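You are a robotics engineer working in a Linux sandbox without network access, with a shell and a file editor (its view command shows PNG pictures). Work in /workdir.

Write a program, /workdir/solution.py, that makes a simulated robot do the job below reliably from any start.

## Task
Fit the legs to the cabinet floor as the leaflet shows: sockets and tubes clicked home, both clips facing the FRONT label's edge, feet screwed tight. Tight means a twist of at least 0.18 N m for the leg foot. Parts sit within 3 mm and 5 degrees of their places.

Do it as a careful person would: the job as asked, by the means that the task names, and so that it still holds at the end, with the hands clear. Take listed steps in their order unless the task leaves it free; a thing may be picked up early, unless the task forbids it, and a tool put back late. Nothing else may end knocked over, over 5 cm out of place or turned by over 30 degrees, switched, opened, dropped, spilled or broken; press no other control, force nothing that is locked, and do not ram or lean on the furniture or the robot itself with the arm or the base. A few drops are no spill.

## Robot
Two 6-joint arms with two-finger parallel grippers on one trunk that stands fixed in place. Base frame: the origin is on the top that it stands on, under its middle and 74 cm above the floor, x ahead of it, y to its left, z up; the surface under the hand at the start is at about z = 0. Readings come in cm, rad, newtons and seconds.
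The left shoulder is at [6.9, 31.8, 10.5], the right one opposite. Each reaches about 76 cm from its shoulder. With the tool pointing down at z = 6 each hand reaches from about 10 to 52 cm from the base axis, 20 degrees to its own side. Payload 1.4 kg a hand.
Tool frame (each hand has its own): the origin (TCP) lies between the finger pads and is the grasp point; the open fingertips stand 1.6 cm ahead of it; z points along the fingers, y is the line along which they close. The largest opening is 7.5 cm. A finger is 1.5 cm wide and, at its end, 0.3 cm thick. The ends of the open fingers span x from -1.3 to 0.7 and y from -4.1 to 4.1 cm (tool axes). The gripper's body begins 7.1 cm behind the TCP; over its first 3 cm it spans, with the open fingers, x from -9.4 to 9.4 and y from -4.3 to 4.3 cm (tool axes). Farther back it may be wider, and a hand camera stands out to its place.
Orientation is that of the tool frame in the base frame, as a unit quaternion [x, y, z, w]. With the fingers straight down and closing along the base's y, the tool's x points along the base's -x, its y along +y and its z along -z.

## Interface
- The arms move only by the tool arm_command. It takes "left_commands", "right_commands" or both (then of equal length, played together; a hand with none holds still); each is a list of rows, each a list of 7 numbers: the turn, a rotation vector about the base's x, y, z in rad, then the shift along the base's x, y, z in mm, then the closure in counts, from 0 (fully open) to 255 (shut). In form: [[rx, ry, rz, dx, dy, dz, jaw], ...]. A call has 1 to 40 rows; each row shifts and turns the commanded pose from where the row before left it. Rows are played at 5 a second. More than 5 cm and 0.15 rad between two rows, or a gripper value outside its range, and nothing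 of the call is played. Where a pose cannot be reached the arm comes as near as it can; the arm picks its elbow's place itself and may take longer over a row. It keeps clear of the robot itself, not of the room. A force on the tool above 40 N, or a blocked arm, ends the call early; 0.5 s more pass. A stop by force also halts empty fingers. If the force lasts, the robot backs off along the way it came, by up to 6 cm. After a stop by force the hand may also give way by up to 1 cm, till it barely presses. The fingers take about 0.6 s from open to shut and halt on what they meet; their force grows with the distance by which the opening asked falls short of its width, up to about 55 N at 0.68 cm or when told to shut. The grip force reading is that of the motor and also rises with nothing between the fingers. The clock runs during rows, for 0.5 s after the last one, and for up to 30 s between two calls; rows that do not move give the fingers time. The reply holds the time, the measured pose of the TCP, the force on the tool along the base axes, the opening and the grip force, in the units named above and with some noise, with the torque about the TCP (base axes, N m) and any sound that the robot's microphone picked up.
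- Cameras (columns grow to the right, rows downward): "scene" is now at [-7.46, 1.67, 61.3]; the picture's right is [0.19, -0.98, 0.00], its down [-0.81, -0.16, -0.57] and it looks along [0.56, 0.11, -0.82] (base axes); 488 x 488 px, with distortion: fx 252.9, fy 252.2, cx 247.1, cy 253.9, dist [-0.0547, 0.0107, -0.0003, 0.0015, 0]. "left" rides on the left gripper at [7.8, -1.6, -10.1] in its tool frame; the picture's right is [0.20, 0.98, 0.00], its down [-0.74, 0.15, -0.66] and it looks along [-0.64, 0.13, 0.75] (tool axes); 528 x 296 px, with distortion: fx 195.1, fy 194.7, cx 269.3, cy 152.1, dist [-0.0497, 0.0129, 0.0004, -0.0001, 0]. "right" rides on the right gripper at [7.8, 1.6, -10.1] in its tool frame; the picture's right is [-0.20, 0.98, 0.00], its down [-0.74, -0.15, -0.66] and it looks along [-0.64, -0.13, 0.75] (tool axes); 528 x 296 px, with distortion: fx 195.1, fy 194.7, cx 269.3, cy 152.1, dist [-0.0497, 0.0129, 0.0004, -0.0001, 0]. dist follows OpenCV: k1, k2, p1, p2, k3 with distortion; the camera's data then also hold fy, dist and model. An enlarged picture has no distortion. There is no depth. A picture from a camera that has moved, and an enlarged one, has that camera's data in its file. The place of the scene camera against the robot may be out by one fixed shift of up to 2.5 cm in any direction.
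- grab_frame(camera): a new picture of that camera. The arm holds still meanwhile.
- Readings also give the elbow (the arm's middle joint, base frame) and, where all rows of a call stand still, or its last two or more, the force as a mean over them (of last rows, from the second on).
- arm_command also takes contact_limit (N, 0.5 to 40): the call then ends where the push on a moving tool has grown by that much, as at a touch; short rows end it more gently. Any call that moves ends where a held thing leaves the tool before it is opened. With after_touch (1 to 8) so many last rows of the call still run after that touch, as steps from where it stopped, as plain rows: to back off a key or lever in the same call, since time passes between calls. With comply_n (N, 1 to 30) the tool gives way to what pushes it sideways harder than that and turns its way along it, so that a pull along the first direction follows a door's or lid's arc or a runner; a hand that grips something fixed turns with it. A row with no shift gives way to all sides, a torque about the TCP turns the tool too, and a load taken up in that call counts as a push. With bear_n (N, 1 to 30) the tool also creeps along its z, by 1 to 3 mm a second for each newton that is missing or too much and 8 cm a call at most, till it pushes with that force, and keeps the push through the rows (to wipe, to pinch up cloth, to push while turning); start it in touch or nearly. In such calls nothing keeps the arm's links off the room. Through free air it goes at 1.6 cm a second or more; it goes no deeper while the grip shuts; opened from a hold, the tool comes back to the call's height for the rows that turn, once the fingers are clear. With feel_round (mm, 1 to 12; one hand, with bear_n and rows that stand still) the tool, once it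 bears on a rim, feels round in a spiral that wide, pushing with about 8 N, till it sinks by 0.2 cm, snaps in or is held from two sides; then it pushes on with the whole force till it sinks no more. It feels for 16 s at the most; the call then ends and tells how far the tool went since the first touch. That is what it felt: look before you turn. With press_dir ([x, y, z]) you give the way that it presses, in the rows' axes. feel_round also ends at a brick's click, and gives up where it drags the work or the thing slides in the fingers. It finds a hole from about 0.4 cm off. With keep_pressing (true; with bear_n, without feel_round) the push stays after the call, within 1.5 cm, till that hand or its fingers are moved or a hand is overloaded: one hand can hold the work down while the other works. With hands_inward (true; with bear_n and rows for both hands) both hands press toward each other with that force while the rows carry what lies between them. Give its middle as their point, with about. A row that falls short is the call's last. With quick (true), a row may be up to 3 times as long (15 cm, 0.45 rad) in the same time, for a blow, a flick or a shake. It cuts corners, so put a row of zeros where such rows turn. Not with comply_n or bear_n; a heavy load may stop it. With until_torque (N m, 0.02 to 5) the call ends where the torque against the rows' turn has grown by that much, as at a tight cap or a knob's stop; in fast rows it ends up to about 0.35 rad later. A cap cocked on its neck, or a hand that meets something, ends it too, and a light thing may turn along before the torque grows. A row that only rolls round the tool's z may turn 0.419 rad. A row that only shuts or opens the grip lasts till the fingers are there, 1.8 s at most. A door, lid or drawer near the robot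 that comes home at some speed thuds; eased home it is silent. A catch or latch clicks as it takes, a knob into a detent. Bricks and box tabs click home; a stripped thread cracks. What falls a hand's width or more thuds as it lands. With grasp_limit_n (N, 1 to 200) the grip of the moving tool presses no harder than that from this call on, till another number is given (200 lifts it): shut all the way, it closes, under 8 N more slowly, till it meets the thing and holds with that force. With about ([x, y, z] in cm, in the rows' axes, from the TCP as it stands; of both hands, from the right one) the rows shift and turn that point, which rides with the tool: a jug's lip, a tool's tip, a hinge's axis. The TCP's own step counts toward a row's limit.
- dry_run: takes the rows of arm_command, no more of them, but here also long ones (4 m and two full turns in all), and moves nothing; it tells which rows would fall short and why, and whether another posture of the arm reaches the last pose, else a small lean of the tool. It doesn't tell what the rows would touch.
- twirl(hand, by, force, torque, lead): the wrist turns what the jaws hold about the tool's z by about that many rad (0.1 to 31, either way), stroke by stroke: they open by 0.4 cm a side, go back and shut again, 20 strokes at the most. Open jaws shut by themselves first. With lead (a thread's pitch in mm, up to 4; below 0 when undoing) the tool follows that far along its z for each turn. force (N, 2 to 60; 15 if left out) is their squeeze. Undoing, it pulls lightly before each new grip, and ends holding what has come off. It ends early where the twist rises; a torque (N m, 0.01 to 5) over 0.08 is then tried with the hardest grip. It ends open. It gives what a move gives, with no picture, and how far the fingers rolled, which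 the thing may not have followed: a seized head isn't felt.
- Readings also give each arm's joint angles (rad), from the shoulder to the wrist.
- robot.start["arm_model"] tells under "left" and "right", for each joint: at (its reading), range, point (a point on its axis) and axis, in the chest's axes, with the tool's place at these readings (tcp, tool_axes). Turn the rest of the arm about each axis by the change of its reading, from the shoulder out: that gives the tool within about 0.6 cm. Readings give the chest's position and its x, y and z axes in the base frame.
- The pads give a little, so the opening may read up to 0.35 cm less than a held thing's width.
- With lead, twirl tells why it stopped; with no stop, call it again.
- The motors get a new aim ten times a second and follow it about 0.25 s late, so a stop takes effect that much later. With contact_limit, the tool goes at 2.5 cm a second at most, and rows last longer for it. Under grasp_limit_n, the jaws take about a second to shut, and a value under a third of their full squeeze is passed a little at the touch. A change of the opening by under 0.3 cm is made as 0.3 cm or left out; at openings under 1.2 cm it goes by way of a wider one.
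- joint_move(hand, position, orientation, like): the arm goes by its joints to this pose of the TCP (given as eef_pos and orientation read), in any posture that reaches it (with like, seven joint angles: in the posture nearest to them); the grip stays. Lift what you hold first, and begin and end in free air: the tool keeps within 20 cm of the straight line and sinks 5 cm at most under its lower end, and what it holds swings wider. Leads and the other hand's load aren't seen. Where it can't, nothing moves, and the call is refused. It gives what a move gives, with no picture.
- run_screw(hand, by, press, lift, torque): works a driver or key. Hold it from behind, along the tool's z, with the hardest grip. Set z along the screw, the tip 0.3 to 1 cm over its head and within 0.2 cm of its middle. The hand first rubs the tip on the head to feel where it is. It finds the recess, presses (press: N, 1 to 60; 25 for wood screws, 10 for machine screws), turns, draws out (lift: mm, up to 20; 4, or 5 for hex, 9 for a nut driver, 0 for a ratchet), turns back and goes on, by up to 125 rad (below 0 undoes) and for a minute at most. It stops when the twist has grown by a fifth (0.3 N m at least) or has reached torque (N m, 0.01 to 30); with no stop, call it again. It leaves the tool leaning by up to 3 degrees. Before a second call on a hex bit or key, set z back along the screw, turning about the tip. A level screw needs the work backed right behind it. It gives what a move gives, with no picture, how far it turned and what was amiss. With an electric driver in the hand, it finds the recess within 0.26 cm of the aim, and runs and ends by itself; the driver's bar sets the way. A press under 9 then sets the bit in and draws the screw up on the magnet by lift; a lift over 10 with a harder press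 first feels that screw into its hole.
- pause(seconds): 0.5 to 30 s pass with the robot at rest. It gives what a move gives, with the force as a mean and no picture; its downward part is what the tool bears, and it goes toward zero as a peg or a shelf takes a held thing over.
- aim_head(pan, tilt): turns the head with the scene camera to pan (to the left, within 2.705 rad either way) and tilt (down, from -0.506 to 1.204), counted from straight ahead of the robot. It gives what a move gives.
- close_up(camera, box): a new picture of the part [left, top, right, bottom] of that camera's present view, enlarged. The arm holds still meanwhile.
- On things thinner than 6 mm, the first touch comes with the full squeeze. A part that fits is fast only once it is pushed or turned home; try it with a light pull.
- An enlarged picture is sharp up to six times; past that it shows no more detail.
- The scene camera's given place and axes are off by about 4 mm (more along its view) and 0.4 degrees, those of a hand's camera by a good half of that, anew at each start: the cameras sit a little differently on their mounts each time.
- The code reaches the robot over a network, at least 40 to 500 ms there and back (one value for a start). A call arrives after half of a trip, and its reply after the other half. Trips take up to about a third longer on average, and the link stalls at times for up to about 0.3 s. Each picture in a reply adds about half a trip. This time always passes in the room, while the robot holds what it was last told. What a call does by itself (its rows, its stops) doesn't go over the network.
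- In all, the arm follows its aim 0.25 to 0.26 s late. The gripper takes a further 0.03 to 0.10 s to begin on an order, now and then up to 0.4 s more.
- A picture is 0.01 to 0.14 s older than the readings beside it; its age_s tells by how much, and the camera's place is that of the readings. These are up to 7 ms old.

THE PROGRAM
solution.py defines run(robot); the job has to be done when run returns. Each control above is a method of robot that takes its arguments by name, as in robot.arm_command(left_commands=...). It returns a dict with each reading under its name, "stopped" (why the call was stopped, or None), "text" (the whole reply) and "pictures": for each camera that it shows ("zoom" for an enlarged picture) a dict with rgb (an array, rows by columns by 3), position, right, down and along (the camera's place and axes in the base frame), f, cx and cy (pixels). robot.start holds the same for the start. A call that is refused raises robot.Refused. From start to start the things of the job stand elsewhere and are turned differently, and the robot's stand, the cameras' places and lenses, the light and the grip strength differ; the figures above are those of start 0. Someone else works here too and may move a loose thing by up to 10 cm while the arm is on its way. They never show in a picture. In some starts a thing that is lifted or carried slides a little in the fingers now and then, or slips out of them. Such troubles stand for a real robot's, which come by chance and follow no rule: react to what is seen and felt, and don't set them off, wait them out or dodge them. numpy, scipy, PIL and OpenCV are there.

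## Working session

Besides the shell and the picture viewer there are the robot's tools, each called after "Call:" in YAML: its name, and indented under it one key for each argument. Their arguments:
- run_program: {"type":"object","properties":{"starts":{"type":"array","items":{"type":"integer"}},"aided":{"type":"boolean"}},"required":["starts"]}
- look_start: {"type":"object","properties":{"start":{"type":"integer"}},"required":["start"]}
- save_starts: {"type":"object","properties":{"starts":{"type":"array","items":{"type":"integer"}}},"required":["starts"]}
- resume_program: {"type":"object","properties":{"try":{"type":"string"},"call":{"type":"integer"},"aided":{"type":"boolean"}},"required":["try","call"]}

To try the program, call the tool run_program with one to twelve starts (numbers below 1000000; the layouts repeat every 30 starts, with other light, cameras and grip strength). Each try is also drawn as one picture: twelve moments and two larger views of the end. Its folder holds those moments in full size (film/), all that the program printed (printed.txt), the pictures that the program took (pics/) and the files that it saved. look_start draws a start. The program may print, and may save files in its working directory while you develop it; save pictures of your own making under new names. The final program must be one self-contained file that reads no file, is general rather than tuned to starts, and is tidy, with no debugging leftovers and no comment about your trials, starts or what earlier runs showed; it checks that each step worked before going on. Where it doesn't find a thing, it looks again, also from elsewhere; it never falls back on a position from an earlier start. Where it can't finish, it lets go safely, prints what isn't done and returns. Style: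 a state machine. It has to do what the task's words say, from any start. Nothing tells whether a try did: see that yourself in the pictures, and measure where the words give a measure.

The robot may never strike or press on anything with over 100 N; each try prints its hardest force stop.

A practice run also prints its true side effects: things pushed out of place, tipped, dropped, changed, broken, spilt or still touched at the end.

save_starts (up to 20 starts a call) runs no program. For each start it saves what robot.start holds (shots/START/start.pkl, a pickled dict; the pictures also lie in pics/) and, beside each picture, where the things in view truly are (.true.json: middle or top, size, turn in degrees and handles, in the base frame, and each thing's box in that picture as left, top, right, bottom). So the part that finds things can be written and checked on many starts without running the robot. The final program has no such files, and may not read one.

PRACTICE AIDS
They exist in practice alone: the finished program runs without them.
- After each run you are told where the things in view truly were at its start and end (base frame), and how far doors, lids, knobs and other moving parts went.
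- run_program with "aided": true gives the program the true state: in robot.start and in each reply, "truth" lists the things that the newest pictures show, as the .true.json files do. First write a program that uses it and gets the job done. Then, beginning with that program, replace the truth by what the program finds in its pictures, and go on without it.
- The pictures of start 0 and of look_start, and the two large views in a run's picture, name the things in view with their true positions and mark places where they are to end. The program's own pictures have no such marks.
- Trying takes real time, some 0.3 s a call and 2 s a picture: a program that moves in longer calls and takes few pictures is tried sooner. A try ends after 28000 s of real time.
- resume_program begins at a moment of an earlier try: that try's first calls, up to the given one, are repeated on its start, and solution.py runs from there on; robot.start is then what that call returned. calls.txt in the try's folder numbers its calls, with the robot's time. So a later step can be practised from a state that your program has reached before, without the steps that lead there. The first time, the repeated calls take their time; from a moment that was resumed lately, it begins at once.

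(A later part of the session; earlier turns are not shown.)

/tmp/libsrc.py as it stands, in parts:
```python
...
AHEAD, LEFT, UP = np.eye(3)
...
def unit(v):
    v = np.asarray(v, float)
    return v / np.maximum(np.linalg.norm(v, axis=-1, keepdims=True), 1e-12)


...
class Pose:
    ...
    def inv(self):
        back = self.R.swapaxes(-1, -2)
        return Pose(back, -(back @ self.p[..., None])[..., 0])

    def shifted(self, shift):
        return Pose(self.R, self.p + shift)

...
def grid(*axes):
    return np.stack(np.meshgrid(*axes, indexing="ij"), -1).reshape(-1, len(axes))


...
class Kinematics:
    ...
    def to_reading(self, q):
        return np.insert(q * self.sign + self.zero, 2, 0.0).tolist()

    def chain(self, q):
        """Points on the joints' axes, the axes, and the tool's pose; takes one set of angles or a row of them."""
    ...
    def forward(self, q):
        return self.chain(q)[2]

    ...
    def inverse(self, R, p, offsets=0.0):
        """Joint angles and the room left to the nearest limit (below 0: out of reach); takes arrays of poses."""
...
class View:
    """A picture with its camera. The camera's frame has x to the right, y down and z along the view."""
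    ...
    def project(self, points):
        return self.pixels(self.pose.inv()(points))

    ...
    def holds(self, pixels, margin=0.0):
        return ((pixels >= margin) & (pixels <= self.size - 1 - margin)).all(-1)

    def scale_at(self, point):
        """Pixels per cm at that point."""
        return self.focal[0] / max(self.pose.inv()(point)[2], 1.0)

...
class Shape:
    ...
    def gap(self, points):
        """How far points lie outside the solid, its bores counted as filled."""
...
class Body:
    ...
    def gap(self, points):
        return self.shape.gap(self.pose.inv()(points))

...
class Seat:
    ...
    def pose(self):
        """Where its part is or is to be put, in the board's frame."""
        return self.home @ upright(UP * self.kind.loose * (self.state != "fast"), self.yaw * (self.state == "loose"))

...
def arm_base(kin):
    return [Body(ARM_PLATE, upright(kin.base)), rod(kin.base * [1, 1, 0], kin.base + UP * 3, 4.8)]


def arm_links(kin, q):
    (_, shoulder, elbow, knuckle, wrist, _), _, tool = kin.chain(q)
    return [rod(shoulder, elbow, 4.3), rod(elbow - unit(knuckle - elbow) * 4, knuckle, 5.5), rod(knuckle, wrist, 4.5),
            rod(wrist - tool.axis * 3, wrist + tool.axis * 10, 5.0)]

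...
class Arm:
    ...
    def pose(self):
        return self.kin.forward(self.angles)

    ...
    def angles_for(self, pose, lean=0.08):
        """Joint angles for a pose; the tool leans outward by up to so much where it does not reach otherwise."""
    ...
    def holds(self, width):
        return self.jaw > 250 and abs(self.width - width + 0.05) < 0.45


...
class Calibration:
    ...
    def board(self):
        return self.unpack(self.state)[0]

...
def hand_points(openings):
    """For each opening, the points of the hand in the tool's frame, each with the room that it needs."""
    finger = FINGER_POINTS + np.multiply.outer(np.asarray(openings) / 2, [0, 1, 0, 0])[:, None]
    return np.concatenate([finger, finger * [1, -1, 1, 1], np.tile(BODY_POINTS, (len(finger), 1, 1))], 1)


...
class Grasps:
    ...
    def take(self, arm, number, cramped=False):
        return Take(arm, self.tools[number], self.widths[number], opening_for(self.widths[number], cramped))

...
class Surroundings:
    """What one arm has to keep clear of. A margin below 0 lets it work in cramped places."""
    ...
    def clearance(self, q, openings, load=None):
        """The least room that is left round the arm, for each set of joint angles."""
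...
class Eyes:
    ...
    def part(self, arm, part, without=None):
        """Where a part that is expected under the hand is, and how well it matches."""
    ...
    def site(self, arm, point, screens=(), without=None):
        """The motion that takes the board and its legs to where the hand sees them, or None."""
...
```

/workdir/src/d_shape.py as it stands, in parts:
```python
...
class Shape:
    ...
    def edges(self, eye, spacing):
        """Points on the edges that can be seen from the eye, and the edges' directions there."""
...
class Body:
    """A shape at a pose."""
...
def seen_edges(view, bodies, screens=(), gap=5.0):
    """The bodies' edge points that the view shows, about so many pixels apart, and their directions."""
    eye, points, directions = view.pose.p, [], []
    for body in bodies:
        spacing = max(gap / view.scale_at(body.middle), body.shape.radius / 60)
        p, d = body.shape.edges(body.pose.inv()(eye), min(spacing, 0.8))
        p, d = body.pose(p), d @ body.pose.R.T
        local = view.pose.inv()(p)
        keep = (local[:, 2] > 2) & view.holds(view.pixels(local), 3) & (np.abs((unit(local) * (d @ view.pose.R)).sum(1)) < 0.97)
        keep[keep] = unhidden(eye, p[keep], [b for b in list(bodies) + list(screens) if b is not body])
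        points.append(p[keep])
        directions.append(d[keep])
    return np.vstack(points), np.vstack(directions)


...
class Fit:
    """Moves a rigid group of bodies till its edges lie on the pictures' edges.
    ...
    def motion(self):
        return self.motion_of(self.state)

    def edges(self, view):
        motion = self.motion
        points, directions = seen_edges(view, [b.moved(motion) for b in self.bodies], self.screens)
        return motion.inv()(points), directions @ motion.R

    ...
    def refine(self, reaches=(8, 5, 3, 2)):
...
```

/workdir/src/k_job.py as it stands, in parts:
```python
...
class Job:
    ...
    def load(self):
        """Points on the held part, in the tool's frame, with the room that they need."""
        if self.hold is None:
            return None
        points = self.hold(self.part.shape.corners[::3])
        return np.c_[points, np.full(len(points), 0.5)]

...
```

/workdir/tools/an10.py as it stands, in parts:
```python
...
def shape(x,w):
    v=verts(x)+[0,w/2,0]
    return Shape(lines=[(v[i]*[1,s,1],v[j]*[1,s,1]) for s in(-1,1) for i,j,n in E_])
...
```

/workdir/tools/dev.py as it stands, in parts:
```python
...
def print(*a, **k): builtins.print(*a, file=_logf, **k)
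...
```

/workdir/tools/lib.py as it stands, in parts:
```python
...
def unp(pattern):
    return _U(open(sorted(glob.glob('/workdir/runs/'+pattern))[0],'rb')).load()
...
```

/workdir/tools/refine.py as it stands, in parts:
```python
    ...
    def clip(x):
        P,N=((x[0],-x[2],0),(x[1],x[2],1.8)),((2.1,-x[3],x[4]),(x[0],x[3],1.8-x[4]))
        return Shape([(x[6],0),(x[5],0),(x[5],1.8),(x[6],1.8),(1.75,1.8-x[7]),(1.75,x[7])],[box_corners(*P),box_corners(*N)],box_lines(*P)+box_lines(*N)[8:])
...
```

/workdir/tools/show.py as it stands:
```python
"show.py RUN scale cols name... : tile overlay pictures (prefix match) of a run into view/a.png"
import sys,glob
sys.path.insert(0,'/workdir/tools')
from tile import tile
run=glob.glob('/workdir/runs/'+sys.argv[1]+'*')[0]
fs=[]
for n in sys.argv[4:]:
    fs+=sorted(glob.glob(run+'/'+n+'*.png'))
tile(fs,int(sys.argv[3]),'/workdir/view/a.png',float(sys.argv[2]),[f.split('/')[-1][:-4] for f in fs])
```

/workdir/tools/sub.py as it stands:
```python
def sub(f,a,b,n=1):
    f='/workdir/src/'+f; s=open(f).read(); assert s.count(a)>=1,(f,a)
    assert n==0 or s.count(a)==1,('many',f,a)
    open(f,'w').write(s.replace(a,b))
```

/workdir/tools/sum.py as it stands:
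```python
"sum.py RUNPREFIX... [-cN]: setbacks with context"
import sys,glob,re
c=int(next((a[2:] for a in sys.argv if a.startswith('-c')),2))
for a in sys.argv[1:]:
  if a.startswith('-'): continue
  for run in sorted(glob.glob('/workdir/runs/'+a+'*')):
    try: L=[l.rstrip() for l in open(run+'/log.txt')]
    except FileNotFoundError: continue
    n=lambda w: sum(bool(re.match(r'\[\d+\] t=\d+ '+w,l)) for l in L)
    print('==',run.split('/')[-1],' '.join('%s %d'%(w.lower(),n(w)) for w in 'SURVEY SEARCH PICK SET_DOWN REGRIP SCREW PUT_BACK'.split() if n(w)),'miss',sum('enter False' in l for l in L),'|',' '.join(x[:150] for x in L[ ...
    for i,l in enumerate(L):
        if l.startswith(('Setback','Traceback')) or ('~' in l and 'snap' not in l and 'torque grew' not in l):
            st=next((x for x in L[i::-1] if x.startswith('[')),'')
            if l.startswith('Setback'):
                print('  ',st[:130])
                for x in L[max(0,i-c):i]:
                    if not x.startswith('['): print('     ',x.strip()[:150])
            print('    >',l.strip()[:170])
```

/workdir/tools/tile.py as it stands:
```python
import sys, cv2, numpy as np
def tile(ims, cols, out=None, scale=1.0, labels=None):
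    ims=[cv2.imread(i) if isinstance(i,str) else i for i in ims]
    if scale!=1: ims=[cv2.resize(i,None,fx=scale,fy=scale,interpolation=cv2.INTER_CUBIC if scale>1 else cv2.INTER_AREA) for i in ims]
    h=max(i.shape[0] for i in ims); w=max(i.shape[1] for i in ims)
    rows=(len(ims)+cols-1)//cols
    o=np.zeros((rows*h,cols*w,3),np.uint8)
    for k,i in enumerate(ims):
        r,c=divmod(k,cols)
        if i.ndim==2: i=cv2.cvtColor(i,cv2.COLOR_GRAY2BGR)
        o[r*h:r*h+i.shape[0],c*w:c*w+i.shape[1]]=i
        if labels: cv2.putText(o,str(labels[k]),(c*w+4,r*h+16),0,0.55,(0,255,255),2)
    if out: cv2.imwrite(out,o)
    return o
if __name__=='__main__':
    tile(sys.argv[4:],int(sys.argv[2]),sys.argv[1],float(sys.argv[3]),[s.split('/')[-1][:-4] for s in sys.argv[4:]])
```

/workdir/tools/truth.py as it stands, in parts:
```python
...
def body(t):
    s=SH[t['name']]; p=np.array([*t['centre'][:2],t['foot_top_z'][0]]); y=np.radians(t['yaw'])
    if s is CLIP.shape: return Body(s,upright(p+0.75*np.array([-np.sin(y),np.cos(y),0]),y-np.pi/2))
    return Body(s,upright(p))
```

```bash
cd /workdir; python3 tools/sum.py 031 -c5; grep -h "PICK\|REGRIP\|^      \[" runs/031_start0/log.txt runs/031_start10/log.txt | cut -c1-420
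```

```text
== 031_start0 survey 1 pick 16 set_down 1 regrip 1 screw 4 miss 4 | Done: all four legs are fitted. END t=1004 setbacks 0 cpu 72
    > ~ 481 742.0 arm_command None left hand out of reach, approached as far as the arm can: row 1 (row 1: the arm can't take that pose from this posture; short by 0.0 cm and 0
== 031_start10 survey 2 pick 17 set_down 1 regrip 3 screw 4 miss 3 | Done: all four legs are fitted. END t=1185 setbacks 1 cpu 79
    > ~ 372 618.3 arm_command None left hand out of reach, approached as far as the arm can: row 20 (row 20: the arm would meet the other arm; short by 0.9 cm and 0.0 rad)
    > ~ 374 620.2 arm_command None left hand out of reach, approached as far as the arm can: row 2 (row 2: the arm would meet the other arm; short by 0.6 cm and 0.0 rad)
   [371] t=611 PICK left the back left foot at [ 13.6 -19.6   1.9] tilt 63 grasp 52 w5.2 tool 17 stand None
      ~ 372 618.3 arm_command None left hand out of reach, approached as far as the arm can: row 20 (row 20: the arm would meet the other arm; short by 0.9 
      part m0.67 n303 [-4.1 -3.6  3.8  0.  -0.2  0.5] (1) f065
      ~ 374 620.2 arm_command None left hand out of reach, approached as far as the arm can: row 2 (row 2: the arm would meet the other arm; short by 0.6 cm
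      settle [ 0.   9.  44.  -0.5 -0.1 -0.4]
      settle [-1.1 10.1 45.9 -0.2  0.  -0. ]
    > Setback: the left hand did not get down to the foot
    > ~ 381 628.8 arm_command None left hand out of reach, approached as far as the arm can: row 3 (row 3: the arm would meet the other arm; short by 0.6 cm and 0.0 rad)
      [('clip', 52.6, 47.6, 0, 0.85), ('clip', 54.7, 59.2, 0, 0.84), ('tube', 15.3, 5.3, 84, 0.8), ('tube', 33.5, -7.2, 0, 0.78), ('tube', 40.3, -4.8, 0, 0.75), ('tube', 46.8, -4.6, 0, 0.75), ('socket', 27.7, 64.4, 0, 0.7), ('foot', 54.0, -10.0, 0, 0.68), ('foot', 55.4, -21.7, 0, 0.68), ('foot', 12.2, -13.7, 0, 0.67), ('socket', 31.4, 55.6, 0, 0.67), ('foot', 27.4, -33.5, 0, 0.65), ('socket', 20.1, 50.7, 0, 0.64), ('
[61] t=77 PICK left the back left socket at [20.1 50.7  1.8] tilt 0 grasp 0 w4.3 tool 0 stand None
[86] t=131 PICK left the front left socket at [33.6 47.2  1.8] tilt 0 grasp 0 w4.3 tool 0 stand None
[108] t=159 PICK left the back right socket at [27.7 64.4  1.9] tilt 0 grasp 10 w4.3 tool 10 stand None
[131] t=192 PICK left the front right socket at [31.4 55.6  1.8] tilt 0 grasp 0 w4.3 tool 0 stand None
[136] t=196 PICK left the front right socket at [29.8 50.1  2. ] tilt 1 grasp 0 w4.3 tool 1 stand None
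[160] t=229 PICK left the back left tube at [33.5 -7.2  4.4] tilt 0 grasp 20 w3.4 tool 20 stand None
[185] t=261 PICK left the front left tube at [40.3 -4.8  4.4] tilt 0 grasp 20 w3.4 tool 20 stand None
[217] t=303 PICK right the back right tube at [15.3  5.3  2.1] tilt 84 grasp 36 w3.4 tool 50 stand None
[242] t=339 REGRIP the back right tube
[255] t=363 PICK right the front right tube at [46.8 -4.6  4.4] tilt 0 grasp 20 w3.4 tool 20 stand None
[278] t=399 PICK left the front left clip at [54.7 59.2  0.9] tilt 0 grasp 36 w4.4 tool 36 stand [30. 18.  2.]
[298] t=434 PICK left the front left clip at [30.7 18.4  2.9] tilt 0 grasp 10 w4.4 tool 10 stand None
[326] t=471 PICK left the front right clip at [52.6 47.6  0.9] tilt 0 grasp 36 w5.9 tool 36 stand None
[374] t=528 PICK left the back left foot at [ 54.  -10.    2.3] tilt 0 grasp 44 w5.2 tool 44 stand None
[430] t=637 PICK left the front left foot at [ 12.2 -13.7   2.3] tilt 0 grasp 10 w5.2 tool 10 stand None
[485] t=744 PICK right the back right foot at [ 55.4 -21.7   2.3] tilt 0 grasp 36 w5.2 tool 36 stand None
[555] t=875 PICK right the front right foot at [ 27.4 -33.5   2.3] tilt 0 grasp 20 w5.2 tool 20 stand None
      [('clip', 45.0, 21.6, 0, 0.82), ('clip', 53.6, 18.4, 0, 0.81), ('tube', 25.3, -35.7, 0, 0.79), ('tube', 31.8, -36.1, 0, 0.75), ('tube', 51.6, -35.9, 84, 0.75), ('socket', 36.3, 29.6, 0, 0.71), ('socket', 20.4, 19.3, 0, 0.71), ('tube', 38.8, -33.4, 84, 0.71), ('socket', 31.9, 20.9, 0, 0.71), ('socket', 23.9, 32.4, 0, 0.7), ('foot', 13.6, -19.6, 63, 0.69), ('foot', 54.5, -48.0, 0, 0.68), ('foot', 16.1, -54.1, 0, 
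[61] t=89 PICK left the back left socket at [36.3 29.6  1.8] tilt 0 grasp 10 w4.3 tool 10 stand None
[82] t=140 PICK left the front left socket at [23.9 32.4  1.8] tilt 0 grasp 0 w4.3 tool 0 stand None
[104] t=174 PICK right the back right socket at [20.4 19.3  1.8] tilt 0 grasp 20 w4.3 tool 20 stand None
[143] t=236 PICK left the front right socket at [31.9 20.9  1.8] tilt 0 grasp 36 w4.3 tool 36 stand None
[163] t=269 REGRIP the front right socket
[177] t=295 PICK right the back left tube at [ 38.8 -33.4   2.1] tilt 84 grasp 90 w3.4 tool 6 stand [ 27.81 -15.79   3.67]
[197] t=334 PICK left the back left tube at [ 30.  -12.    4.1] tilt 84 grasp 44 w3.4 tool 40 stand None
[200] t=344 PICK left the back left tube at [ 28.4 -11.6   4. ] tilt 85 grasp 44 w3.4 tool 41 stand None
[221] t=375 REGRIP the back left tube
[233] t=393 PICK right the front left tube at [ 51.6 -35.9   2.1] tilt 84 grasp 52 w3.4 tool 35 stand None
[258] t=433 REGRIP the front left tube
[273] t=459 PICK right the back right tube at [ 31.8 -36.1   4.4] tilt 0 grasp 10 w3.4 tool 10 stand None
[296] t=496 PICK right the front right tube at [ 25.3 -35.7   4.4] tilt 0 grasp 10 w3.4 tool 10 stand None
[318] t=528 PICK left the front left clip at [53.6 18.4  0.9] tilt 0 grasp 36 w4.4 tool 36 stand None
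[344] t=569 PICK left the front right clip at [45.  21.6  0.9] tilt 0 grasp 44 w5.9 tool 44 stand None
[371] t=611 PICK left the back left foot at [ 13.6 -19.6   1.9] tilt 63 grasp 52 w5.2 tool 17 stand None
      [('foot', 13.6, -19.6, 63, 0.69), ('foot', 54.5, -48.0, 0, 0.67), ('foot', 16.1, -54.1, 0, 0.67), ('foot', 14.4, -42.0, 0, 0.63)] cpu 7.8
[407] t=658 PICK left the back left foot at [ 13.6 -19.6   2. ] tilt 63 grasp 36 w5.2 tool 29 stand None
[473] t=797 PICK right the front left foot at [ 54.5 -48.    2.3] tilt 0 grasp 28 w5.2 tool 28 stand None
[533] t=930 PICK right the back right foot at [ 16.1 -54.1   2.3] tilt 0 grasp 20 w5.2 tool 20 stand None
[594] t=1064 PICK right the front right foot at [ 14.4 -42.    2.3] tilt 0 grasp 10 w5.2 tool 10 stand None
```

View /workdir/runs/031_start10/film.png

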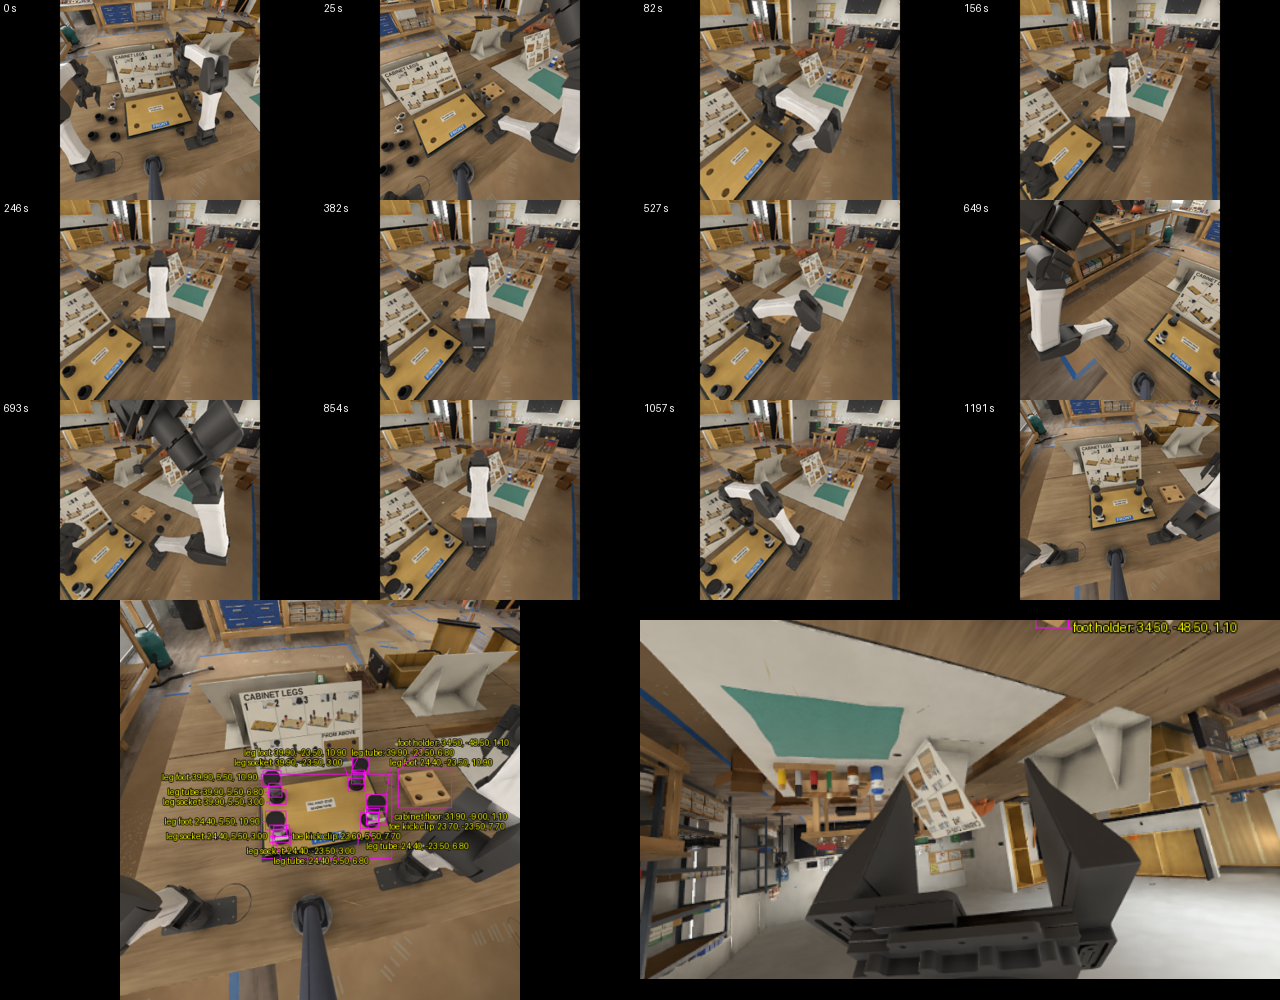

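```bash
cd /workdir/tools && cat > _a.py <<'E'
from lib import *
name,job=unp('031_start10/s0371.pkl')
arm=job.take.arm; o=job.arms['right']
print(o.angles, o.pose.p)
for h in (9,5,4.4,0):
    q=arm.angles_for((job.part.pose@job.take.tool).shifted(UP*h))
    print(h,q,[Surroundings(arm,[b],floor=-9,margin=6).clearance(q[None],7.5).round(1)+6 for b in arm_base(o.kin)+arm_links(o.kin,o.rest_angles)])
    J=arm.kin.chain(q)[0]; T=arm.kin.forward(q); P=T(hand_points([7.5])[0,:,:3])
    print('   ',[ (b.gap(P).min().round(1),np.argmin(b.gap(P)),b.gap(J[2:5]).round(1)) for b in arm_base(o.kin)+arm_links(o.kin,o.rest_angles)[:2]])
print(hand_points([7.5])[0,-45:])
for r in ([-.9,-.4,1.6,1.25,0,0],[-.9,-.1,1.3,1.25,0,0]):
    print(o.kin.chain(np.array(r))[0], o.kin.forward(np.array(r)).p)
E
python3 _a.py | grep -v "^ *\[ *-\?[0-9. ]* *-\?[0-9. -]*\]\]\?$" ; cd ..; grep -h -B3 -A3 "enter False" runs/031_start*/log.txt | cut -c1-170 | grep -v "site\|held"
```

```text
[-0.91  -0.407  1.582  1.247 -0.007 -0.008] [ 21.02  -49.176  28.752]
9 [-1.414  0.742  0.845  1.33   0.191  1.615] [array([8.3]), array([3.6]), array([0.8]), array([4.]), array([22.3]), array([22.3])]
    [(np.float64(8.6), np.int64(53), array([29.9, 35.1, 27.9])), (np.float64(4.2), np.int64(15), array([39.3, 25.5, 18.7])), (np.float64(1.9), np.int64(103), array([31. , 11.2, 10.4])), (np.float64(6.9), np.int64(122), array([28.4, 10. , 10.3]))]
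5 [-1.414  0.711  1.058  1.148  0.191  1.615] [array([4.3]), array([1.8]), array([1.5]), array([4.2]), array([20.]), array([20.])]
    [(np.float64(4.6), np.int64(53), array([30.5, 31.1, 23.9])), (np.float64(2.6), np.int64(31), array([40.1, 22.1, 15.7])), (np.float64(2.6), np.int64(103), array([31.5, 11.2, 10.6])), (np.float64(10.0), np.int64(122), array([28.9, 10.2, 11.9]))]
4.4 [-1.414  0.71   1.083  1.123  0.191  1.615] [array([3.9]), array([1.6]), array([1.7]), array([4.3]), array([19.4]), array([19.4])]
    [(np.float64(4.2), np.int64(51), array([30.5, 30.5, 23.3])), (np.float64(2.4), np.int64(31), array([40.1, 21.6, 15.3])), (np.float64(2.8), np.int64(103), array([31.5, 11.2, 10.6])), (np.float64(10.5), np.int64(122), array([28.9, 10.3, 12.2]))]
0 [-1.414  0.724  1.235  0.958  0.191  1.615] [array([3.2]), array([1.6]), array([2.7]), array([5.4]), array([15.]), array([15.])]
    [(np.float64(3.6), np.int64(50), array([30.3, 26.1, 18.9])), (np.float64(2.4), np.int64(31), array([39.8, 18.3, 12.8])), (np.float64(3.5), np.int64(31), array([31.3, 11.5, 11.1])), (np.float64(14.4), np.int64(122), array([28.7, 11.4, 14.9]))]
[[ -5.5    -3.75   -6.      0.93 ]
[[  6.    -30.     10.49 ]
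 [ 16.629 -43.395  43.576]] [ 21.113 -49.045  27.965]
[[  6.    -30.     10.49 ]
 [ 21.382 -49.383  45.528]] [ 25.866 -55.034  29.917]
[200] t=283 INSERT true off [-1. -1. 34.] thought [-0.3  1.2 36.3] yaw -10.0
     bear (4.0,) [-1.9 -1.2  6.1 -0.1  0.1 -0.3] F[-1.2, 1.0, 15.5] M[-0.08, 0.32, 0.1] w3.27
     enter False [-1.9 -1.2 20.6 -0.1  0.1 -0.3] F[-1.2, 1.0, 15.5] M[-0.08, 0.32, 0.1] w3.27
     enter True [-0.7  1.7 13.5  0.3  0.5  0.3] F[-0.2, 1.5, 3.2] M[0.03, 0.12, -0.05] w3.27
     bear (2.0,) [-0.9  1.3 -1.7  0.3  0.4  0.3] F[3.1, 1.5, 2.9] M[0.06, 0.07, -0.05] w3.27
[211] t=295 PRESS 
--
[342] t=494 INSERT true off [ 1.  1. 52.] thought [ 1.7  0.3 52. ] yaw -90.0
     bear (4.0,) [ 2.3  1.2  8.1 -0.5 -0.8  0.4] F[-3.5, 1.5, 12.3] M[0.24, -0.19, 0.07] w5.78
     enter False [ 2.3  1.2 42.1 -0.5 -0.8  0.4] F[-3.5, 1.5, 12.3] M[0.24, -0.19, 0.07] w5.78
     bear (4.0,) [ 0.1  1.4  7.6 -0.5 -0.1  0.5] F[-1.2, 1.2, 13.9] M[0.28, 0.06, 0.13] w5.78
     enter False [ 0.1  1.4 41.6 -0.5 -0.1  0.5] F[-1.2, 1.2, 13.9] M[0.28, 0.06, 0.13] w5.78
     bear (4.0,) [ 0.8 -1.2  9.2 -1.  -1.2 -0.2] F[-1.0, 1.2, 16.5] M[0.52, -0.22, 0.18] w5.78
     enter False [ 0.8 -1.2 43.2 -1.  -1.2 -0.2] F[-1.0, 1.2, 16.5] M[0.52, -0.22, 0.18] w5.78
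     enter True [ 1.4 -0.4 31.4  0.1  0.2  0.2] F[3.8, -3.2, 1.9] M[0.0, 0.09, -0.09] w5.78
     bear (2.0,) [ 1.1 -1.6  0.9  0.  -0.  -0. ] F[1.6, 0.2, 9.9] M[0.0, -0.07, 0.01] w5.78
[367] t=522 SET_CLIP 
--
[116] t=201 INSERT true off [-1. -7. 28.] thought [-0.5 -1.7 14.7] yaw -91.0
     bear (4.0,) [ 0.5  0.   5.5 -0.1 -0.1  0. ] F[1.1, -0.8, 13.6] M[-0.11, 0.14, 0.06] w4.2
     enter False [ 0.5  0.   8.  -0.1 -0.1  0. ] F[1.1, -0.8, 13.6] M[-0.11, 0.14, 0.06] w4.2
     bear (4.0,) [ 0.7 -0.7  5.2 -0.  -0.1 -0.1] F[1.1, 0.2, 12.0] M[-0.24, 0.08, 0.02] w4.2
     enter False [ 0.7 -0.7  7.7 -0.  -0.1 -0.1] F[1.1, 0.2, 12.0] M[-0.24, 0.08, 0.02] w4.2
     bear (4.0,) [ 0.8 -0.2  5.   0.  -0.3 -0.2] F[2.7, -1.5, 13.4] M[0.0, 0.33, -0.01] w4.2
     enter False [ 0.8 -0.2  7.5  0.  -0.3 -0.2] F[2.7, -1.5, 13.4] M[0.0, 0.33, -0.01] w4.2
     enter True [0.  2.  1.1 0.3 0.2 0.1] F[1.2, -0.8, 3.5] M[0.02, 0.02, 0.05] w4.2
[139] t=229 PRESS 
      ~ 140 230.7 arm_command None heard: snap
```

```bash
cd /workdir; grep -B7 -A4 "~ 481" runs/031_start0/log.txt | cut -c1-330; sed -n '476,483p' runs/031_start0/calls.txt; grep -h -A2 "^ *exert (6.0, 0.9)" runs/031_start*/log.txt | grep exert | cut -c1-140
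```

```text
     grip F[1.7, 1.5, 1.9] M[-0.02, -0.01, -0.06] w5.21
     bear (3.0,) [-2.5 -4.5  0.7 -1.2  0.1  0.4] F[3.6, -5.2, 5.9] M[-0.02, -0.08, 0.19] w5.21
     grip F[1.7, 3.7, 2.3] M[-0.03, -0.05, -0.1] w5.21
      ~ 477 737.7 arm_command stopped in row 15 (left hand): the torque grew by the amount asked; the commanded pose is now the measured one stopped in row 15 (left hand): the torque grew by the amount asked; the commanded pose is now the measured one
     bear (3.0,) [  2.6  -1.1   1.   -0.4   0.2 153.4] F[1.1, 0.2, 0.9] M[0.09, 0.13, -0.21] w5.21
     grip F[1.7, -0.6, 0.2] M[0.05, 0.1, -0.07] w5.21
     exert (6.0, 0.9) [ 0.   0.3 -0.3  0.1 -0.  -1.5] F[0.4, -0.8, 4.8] M[0.25, 0.34, 0.43] w5.21
      ~ 481 742.0 arm_command None left hand out of reach, approached as far as the arm can: row 1 (row 1: the arm can't take that pose from this posture; short by 0.0 cm and 0.07 rad)
     site m0.79 n741 [ 1.3  3.3 -0.4  0.1 -0.1  0.2] (1) f086 o0.98/190
     seated m0.77 n355 [-0.1  0.3  1.  -0.1 -0.  -0. ] (3) f087
[485] t=744 PICK right the back right foot at [ 55.4 -21.7   2.3] tilt 0 grasp 36 w5.2 tool 36 stand None
     part m0.81 n300 [ 1.1 -0.2 -2.4 -0.3 -0.1  0. ] (1) f088
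476 732.5 s arm_command
477 737.7 s arm_command
478 738.5 s joint_move
479 739.5 s arm_command
480 740.8 s arm_command
481 742.0 s arm_command
482 743.9 s arm_command
483 744.0 s grab_frame
     exert (6.0, 0.9) [-0.1 -1.1 -0.9 -0.2  0.2 -2.1] F[-1.5, 0.9, 4.8] M[0.03, 0.05, 0.42] w5.24
     exert (6.0, 0.9) [ 0.3  0.4  0.3  0.  -0.1 -1.2] F[0.6, 1.8, 7.3] M[-0.06, 0.03, 0.59] w5.24
     exert (6.0, 0.9) [ 0.   0.3 -0.3  0.1 -0.  -1.5] F[0.4, -0.8, 4.8] M[0.25, 0.34, 0.43] w5.21
     exert (6.0, 0.9) [-1.1 -0.8 -0.5  0.1  0.1 -0.9] F[-0.6, -1.7, 5.0] M[0.14, -0.05, 0.65] w5.17
     exert (6.0, 0.9) [-0.9 -0.9 -0.5 -0.1  0.1 -0.8] F[0.6, -3.8, 6.3] M[0.08, -0.05, 0.64] w5.21
     exert (6.0, 0.9) [-0.9 -1.5 -1.2 -0.1  0.2 -0.6] F[-2.3, 1.2, 3.3] M[-0.02, -0.01, 0.77] w5.18
     exert (6.0, 0.9) [-0.7 -1.2 -0.4 -0.1  0.1 -0.9] F[-1.4, 0.6, 5.2] M[0.01, 0.05, 0.7] w5.21
     exert (6.0, 0.9) [-0.5 -0.2 -0.2  0.2 -0.4 -3.8] F[1.8, -0.2, 5.8] M[0.0, 0.15, 0.1] w5.23
     exert (6.0, 0.9) [-0.9 -0.1 -0.1  0.1 -0.2 -2.9] F[0.3, -0.8, 5.7] M[0.04, 1.0, 0.12] w5.23
     exert (6.0, 0.9) [ 0.7 -0.7 -0.1 -0.1 -0.1 -0.9] F[1.2, 0.0, 5.9] M[0.01, 0.0, 0.68] w5.18
     exert (6.0, 0.9) [-0.3  0.3 -0.2 -0.  -0.  -2.2] F[0.4, -0.1, 5.4] M[0.03, 0.08, 0.41] w5.23
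     exert (6.0, 0.9) [-0.   0.4 -0.  -0.1 -0.2 -1.8] F[0.1, -0.9, 5.6] M[0.21, 0.26, 0.46] w5.23
```

```bash
cd /workdir; grep -A14 "^\[104\]" runs/031_start10/log.txt | cut -c1-170; grep -B8 "^\[342\]" runs/031_start0/log.txt | cut -c1-170;  grep -h INSERT runs/031*/log.txt | cut -c1-100
```

```text
[104] t=174 PICK right the back right socket at [20.4 19.3  1.8] tilt 0 grasp 20 w4.3 tool 20 stand None
     part m0.82 n476 [-6.   4.5  6.9  0.3  0.3 -0. ] (1) f025
     settle [-1.3  0.1 -3.1  0.1  0.4 -0.1]
     settle [-1.3  0.1  0.9  0.1  0.4 -0.1]
     grip F[4.1, 12.3, 1.7] M[-0.09, -0.05, 0.06] w4.2
[111] t=194 CARRY 
[112] t=198 ALIGN 
     held m0.80 n508 [-1.4 -0.3 -0.5  0.2 -0.3 -0.1] (1) f026
     site m0.68 n421 [0.2 0.3 0.5 0.1 0.4 0.2] (1) f027 o0.65/274
[116] t=201 INSERT true off [-1. -7. 28.] thought [-0.5 -1.7 14.7] yaw -91.0
     bear (4.0,) [ 0.5  0.   5.5 -0.1 -0.1  0. ] F[1.1, -0.8, 13.6] M[-0.11, 0.14, 0.06] w4.2
     enter False [ 0.5  0.   8.  -0.1 -0.1  0. ] F[1.1, -0.8, 13.6] M[-0.11, 0.14, 0.06] w4.2
     bear (4.0,) [ 0.7 -0.7  5.2 -0.  -0.1 -0.1] F[1.1, 0.2, 12.0] M[-0.24, 0.08, 0.02] w4.2
     enter False [ 0.7 -0.7  7.7 -0.  -0.1 -0.1] F[1.1, 0.2, 12.0] M[-0.24, 0.08, 0.02] w4.2
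     bear (4.0,) [ 0.8 -0.2  5.   0.  -0.3 -0.2] F[2.7, -1.5, 13.4] M[0.0, 0.33, -0.01] w4.2
     settle [-0.4 -0.3 -1.6  0.2 -0.1 -0.2]
     grip F[0.2, -0.5, 3.2] M[0.12, 0.15, 0.03] w5.78
[333] t=484 CARRY 
[334] t=489 ALIGN 
     held m0.69 n365 [-0.7 -2.3 -1.2  0.3 -0.1 -0.3] (1) f066
     site m0.82 n1222 [-8.1  0.4  3.  -0.4  0.5 -0.4] (1) f067 o0.96/118
     held m0.71 n364 [-0.1  0.   0.1 -0.1 -0.1 -0.1] (1) f068
     site m0.82 n1162 [-8.3  0.5  2.2 -0.4  0.6 -0.3] (1) f069 o0.96/122
[342] t=494 INSERT true off [ 1.  1. 52.] thought [ 1.7  0.3 52. ] yaw -90.0
[77] t=120 INSERT true off [ 1. -3. 20.] thought [-0.6 -1.1 19.8] yaw 73.0
[98] t=147 INSERT true off [ 0. -1. 31.] thought [-0.5  0.4 16.1] yaw -146.0
[120] t=178 INSERT true off [-3. -4. 32.] thought [-1.1  0.6 14.1] yaw -178.0
[148] t=214 INSERT true off [ 2. -4. 30.] thought [ 1.4  1.5 17. ] yaw -131.0
[175] t=248 INSERT true off [-1. -3. 32.] thought [-1.6 -1.2 32.7] yaw -16.0
[200] t=283 INSERT true off [-1. -1. 34.] thought [-0.3  1.2 36.3] yaw -10.0
[233] t=328 INSERT true off [-4.  3. 28.] thought [-1.8  1.4 28.4] yaw 151.0
[267] t=384 INSERT true off [-3.  2. 44.] thought [-1.2  0.1 29.7] yaw -104.0
[313] t=457 INSERT true off [ 2.  0. 52.] thought [-0.1 -0.1 52.1] yaw -90.0
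[342] t=494 INSERT true off [ 1.  1. 52.] thought [ 1.7  0.3 52. ] yaw -90.0
[389] t=552 INSERT true off [-5. -3. 50.] thought [ 0.2 -0.3 34.8] yaw 138.0
[445] t=660 INSERT true off [ 0.  1. 35.] thought [ 0.3 -0.2 36.8] yaw 115.0
[502] t=769 INSERT true off [-4.  3. 28.] thought [-3.5  3.2 27.2] yaw 177.0
[569] t=900 INSERT true off [-3. -2. 55.] thought [-0.6  0.9 29.9] yaw 81.0
[73] t=128 INSERT true off [ 0.  0. 38.] thought [-0.2 -0.4 18.2] yaw -128.0
[93] t=159 INSERT true off [ 2.  0. 32.] thought [ 0.6 -0.4 18.8] yaw 174.0
[116] t=201 INSERT true off [-1. -7. 28.] thought [-0.5 -1.7 14.7] yaw -91.0
[155] t=258 INSERT true off [ 1.  3. 34.] thought [ 1.   1.3 22.3] yaw 115.0
[212] t=363 INSERT true off [-2. -1. 46.] thought [-2.3 -0.6 31.5] yaw 146.0
[249] t=420 INSERT true off [-1. -1. 29.] thought [ 0.9 -1.  31.9] yaw -33.0
[286] t=482 INSERT true off [ 0.  0. 46.] thought [ 0.1 -0.4 34.9] yaw -71.0
[307] t=513 INSERT true off [-3.  1. 48.] thought [ 0.6 -1.3 31.9] yaw -58.0
[331] t=554 INSERT true off [-1. -2. 62.] thought [-0.1 -1.2 54.3] yaw -89.0
[357] t=594 INSERT true off [-2.  2. 49.] thought [ 3.1 -1.2 54. ] yaw -90.0
[429] t=700 INSERT true off [-1. -1. 31.] thought [-1.2  0.4 32.6] yaw 53.0
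[492] t=832 INSERT true off [ 0.  0. 33.] thought [ 0.6  0.2 32.3] yaw 88.0
[546] t=955 INSERT true off [-2. -2. 56.] thought [-1.4 -4.5 32.4] yaw 99.0
[605] t=1086 INSERT true off [-3. -1. 52.] thought [-0.5 -0.7 35.5] yaw 5.0
```

```bash
cd /workdir; python3 tools/show.py 031_start10 1.5 1 f026 f027
```

```text
(no output)
```

View /workdir/view/a.png

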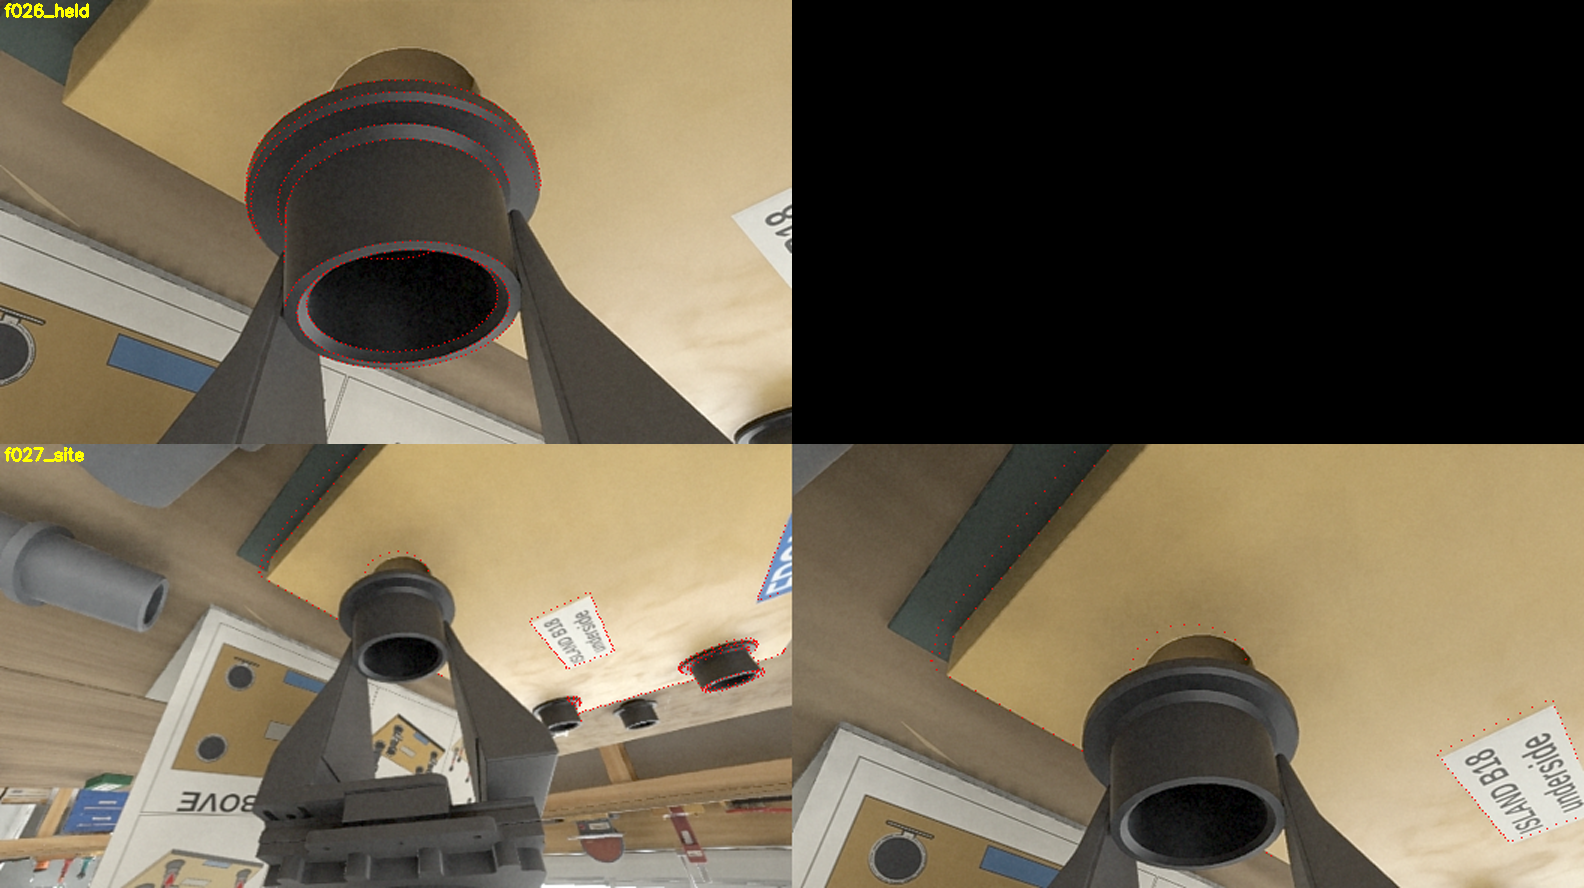

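```bash
cd /workdir/tools && cat > _e.py <<'E'
from sub import sub
sub('d_shape.py','''        spacing = max(gap / view.scale_at(body.middle), body.shape.radius / 60)
        p, d = body.shape.edges(body.pose.inv()(eye), min(spacing, 0.8))
        p, d = body.pose(p), d @ body.pose.R.T
        local = view.pose.inv()(p)
        keep = (local[:, 2] > 2) & view.holds(view.pixels(local), 3) & (np.abs((unit(local) * (d @ view.pose.R)).sum(1)) < 0.97)
''','''        scale = view.scale_at(body.middle)
        uneven = body.shape.radius > 0.25 * view.focal[0] / scale and body.shape.radius > 8
        spacing = 0.2 if uneven else np.clip(gap / scale, body.shape.radius / 60, 0.8)
        p, d = body.shape.edges(body.pose.inv()(eye), spacing)
        p, d = body.pose(p), d @ body.pose.R.T
        local = view.pose.inv()(p)
        pixels = view.pixels(local)
        keep = (local[:, 2] > 2) & view.holds(pixels, 3) & (np.abs((unit(local) * (d @ view.pose.R)).sum(1)) < 0.97)
        if uneven:
            shares = np.minimum(np.linalg.norm(view.project(p + spacing * d) - pixels, axis=1) / gap, 1)
            keep &= np.diff(np.floor(np.cumsum(shares)), prepend=0) > 0
''')
E
cp -r ../src /tmp/src_031; python3 _e.py; cat > tsite.py <<'E'
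from lib import *
from PIL import Image
def picview(f):
    j=json.load(open(f[:-4]+'.json')); j['rgb']=np.array(Image.open(f).convert('RGB')); return View(j)
def cases(run,names=('insert',)):
    d=glob.glob('/workdir/runs/'+run+'*')[0]; pics=sorted(glob.glob(d+'/pics/*.png'),key=lambda f:int(f.split('/')[-1].split('_')[0]))
    ims={}
    for i,f in enumerate(pics):
        if 'left' in f[-9:] or 'right' in f[-9:]: ims[np.array(Image.open(f).convert('RGB'))[::8,::8].tobytes()]=i
    for f in sorted(glob.glob(d+'/s[0-9]*.pkl')):
        name,job=unp(f.split('runs/')[1])
        if name in names:
            wide=job.eyes.wide[job.arm.side]; i=ims.get(wide.rgb[::8,::8].tobytes())
            if i is None: print('no pic',f); continue
            z=picview(pics[i+1]); z.pose=wide.pose
            yield f.split('runs/')[1],job,wide,z
if __name__=='__main__':
  for run in sys.argv[1:]:
    for f,job,wide,z in cases(run):
        arm=job.arm; tool=wide.pose@arm.mount_error.inv()@arm.mount.inv(); q=arm.kin.inverse(tool.R,tool.p)[0]
        job.link.readings[arm.side+'_joint angles']=arm.kin.to_reading(q-arm.offsets)
        E=job.eyes; E.look=lambda c:wide; E.zoom=lambda *a:z
        home=job.world.board@job.seat.home; point=home(UP*job.part.kind.depth); held=[Body(job.part.shape,arm.pose@job.hold)]
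        old=(job.goal@job.hold).p-home.p
        fits=[]; _s=Fit.search
        def s(self,*a,**k): fits.append(self); return _s(self,*a,**k)
        Fit.search=s; t0=time.time(); m=E.site(arm,point,held); t=time.time()-t0; Fit.search=_s
        F=fits[-1]; best=None
        for g in grid([-.6,0,.6],[-.6,0,.6],[0]):
            R=Fit(F.views,F.bodies,F.frame,F.slack,F.screens); R.state=np.r_[g,0,0,0]; R.refine((12,8,6,4,3,2))
            if best is None or R.match>best.match: best=R
        print(f[-9:-4],job.part.kind.name[:4],'old',(10*old).round(1),'new',m and (10*(m(home.p)-home.p)).round(1),'%.2f n%d'%(F.match,F.count),'ref',(10*(best.motion(home.p)-home.p)).round(1),'%.2f'%best.match,'%.1fs'%t,flush=True)
E
python3 tsite.py 031_start10 031_start0
```

```text
s0073 sock old [-1.6  1.  -2.1] new [-1.5  1.1 -2.1] 0.96 n253 ref [-1.5  1.1 -2.1] 0.96 0.1s
s0093 sock old [-3.  -0.6 -0.1] new [-3.  -0.6 -0.1] 0.78 n558 ref [-3.  -0.6 -0.1] 0.78 0.1s
s0116 sock old [0.2 0.4 0.5] new None 0.61 n449 ref [0.4 5.3 0.2] 0.88 1.1s
s0155 sock old [-2.6 -3.8  4.3] new [-2.6 -3.8  4.3] 0.77 n613 ref [-2.6 -3.8  4.3] 0.77 0.2s
s0212 tube old [0.4 2.5 0.2] new [0.4 2.5 0.2] 0.85 n240 ref [0.4 2.5 0.2] 0.85 0.3s
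s0249 tube old [-4.9  0.6  2.6] new [-4.9  0.6  2.5] 0.80 n411 ref [-4.9  0.6  2.5] 0.80 0.3s
s0286 tube old [1.4 2.6 0.5] new [1.4 2.6 0.5] 0.81 n811 ref [1.4 2.6 0.5] 0.81 0.4s
s0307 tube old [ 1.2 -0.   0.3] new [ 1.2 -0.   0.3] 0.78 n1179 ref [ 1.2 -0.   0.3] 0.79 0.7s
s0331 clip old [0.5 0.8 2. ] new [0.5 0.8 2. ] 0.78 n808 ref [0.5 0.8 2. ] 0.78 0.4s
s0357 clip old [-0.6 -4.3  9.8] new [-0.6 -4.3  9.8] 0.75 n1013 ref [-0.6 -4.3  9.8] 0.75 0.9s
s0429 foot old [-0.6  2.9  1.1] new [-0.6  3.   1. ] 0.84 n100 ref [-0.6  2.9  1. ] 0.85 0.8s
s0492 foot old [-1.   1.9  5.2] new [-1.   1.8  5.3] 0.72 n1607 ref [-1.   1.8  5.3] 0.72 0.6s
s0546 foot old [ 1.2  2.7 -1.1] new [2.  2.9 0.4] 0.79 n1052 ref [2.  2.9 0.4] 0.79 0.6s
s0605 foot old [ 1.4 -0.4  0.8] new [ 1.5 -0.4  0.7] 0.76 n1631 ref [ 1.5 -0.4  0.7] 0.76 0.6s
s0077 sock old [2.1 3.9 1.1] new [3.5 2.4 3.4] 0.97 n177 ref [2.1 4.  1.1] 0.99 0.1s
s0098 sock old [-0.9 -0.1 -0.2] new [-0.9 -0.1 -0.3] 0.78 n471 ref [-0.9 -0.1 -0.3] 0.79 0.2s
s0120 sock old [-2.8 -1.3  2. ] new [-2.8 -1.3  2. ] 0.99 n171 ref [-2.8 -1.3  2. ] 0.99 0.3s
s0148 sock old [-3.5  0.3  1.6] new [-3.5  0.3  1.6] 0.77 n620 ref [-3.5  0.3  1.6] 0.77 0.4s
s0175 tube old [3.5 3.6 6.2] new [3.5 3.6 6.2] 0.66 n753 ref [3.8 6.5 1.9] 0.82 0.3s
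s0200 tube old [1.4 2.7 2.6] new [2.4 3.1 1.6] 0.64 n1109 ref [2.9 6.2 0.3] 0.80 1.8s
s0233 tube old [-0.2 -3.   0.7] new [-0.1 -3.   0.5] 0.83 n431 ref [-0.1 -3.   0.6] 0.84 0.6s
s0267 tube old [-0.8 -0.7  0.1] new [-0.8 -0.7  0. ] 0.80 n1059 ref [-0.8 -0.7  0. ] 0.80 0.4s
s0313 clip old [2.9 4.3 0.2] new [2.9 4.3 0.3] 0.81 n982 ref [2.9 4.3 0.3] 0.81 0.4s
s0342 clip old [-8.8  0.2  2.2] new [-8.8  0.2  2.2] 0.82 n1146 ref [-8.8  0.2  2.2] 0.82 0.5s
s0389 foot old [1.9 0.  4. ] new [1.9 0.  4. ] 0.85 n308 ref [1.9 0.  4. ] 0.85 0.9s
s0445 foot old [1.5 2.1 0.4] new [1.7 2.2 0.1] 0.77 n1185 ref [1.7 2.2 0.1] 0.77 0.6s
s0502 foot old [ 1.4 -0.5  0.7] new [ 1.3 -0.5  0.7] 0.79 n1161 ref [ 1.3 -0.5  0.7] 0.79 1.0s
s0569 foot old [-2.1  1.  -0.1] new [-2.1  1.  -0.1] 0.73 n2274 ref [-2.1  1.  -0.1] 0.73 0.7s
```

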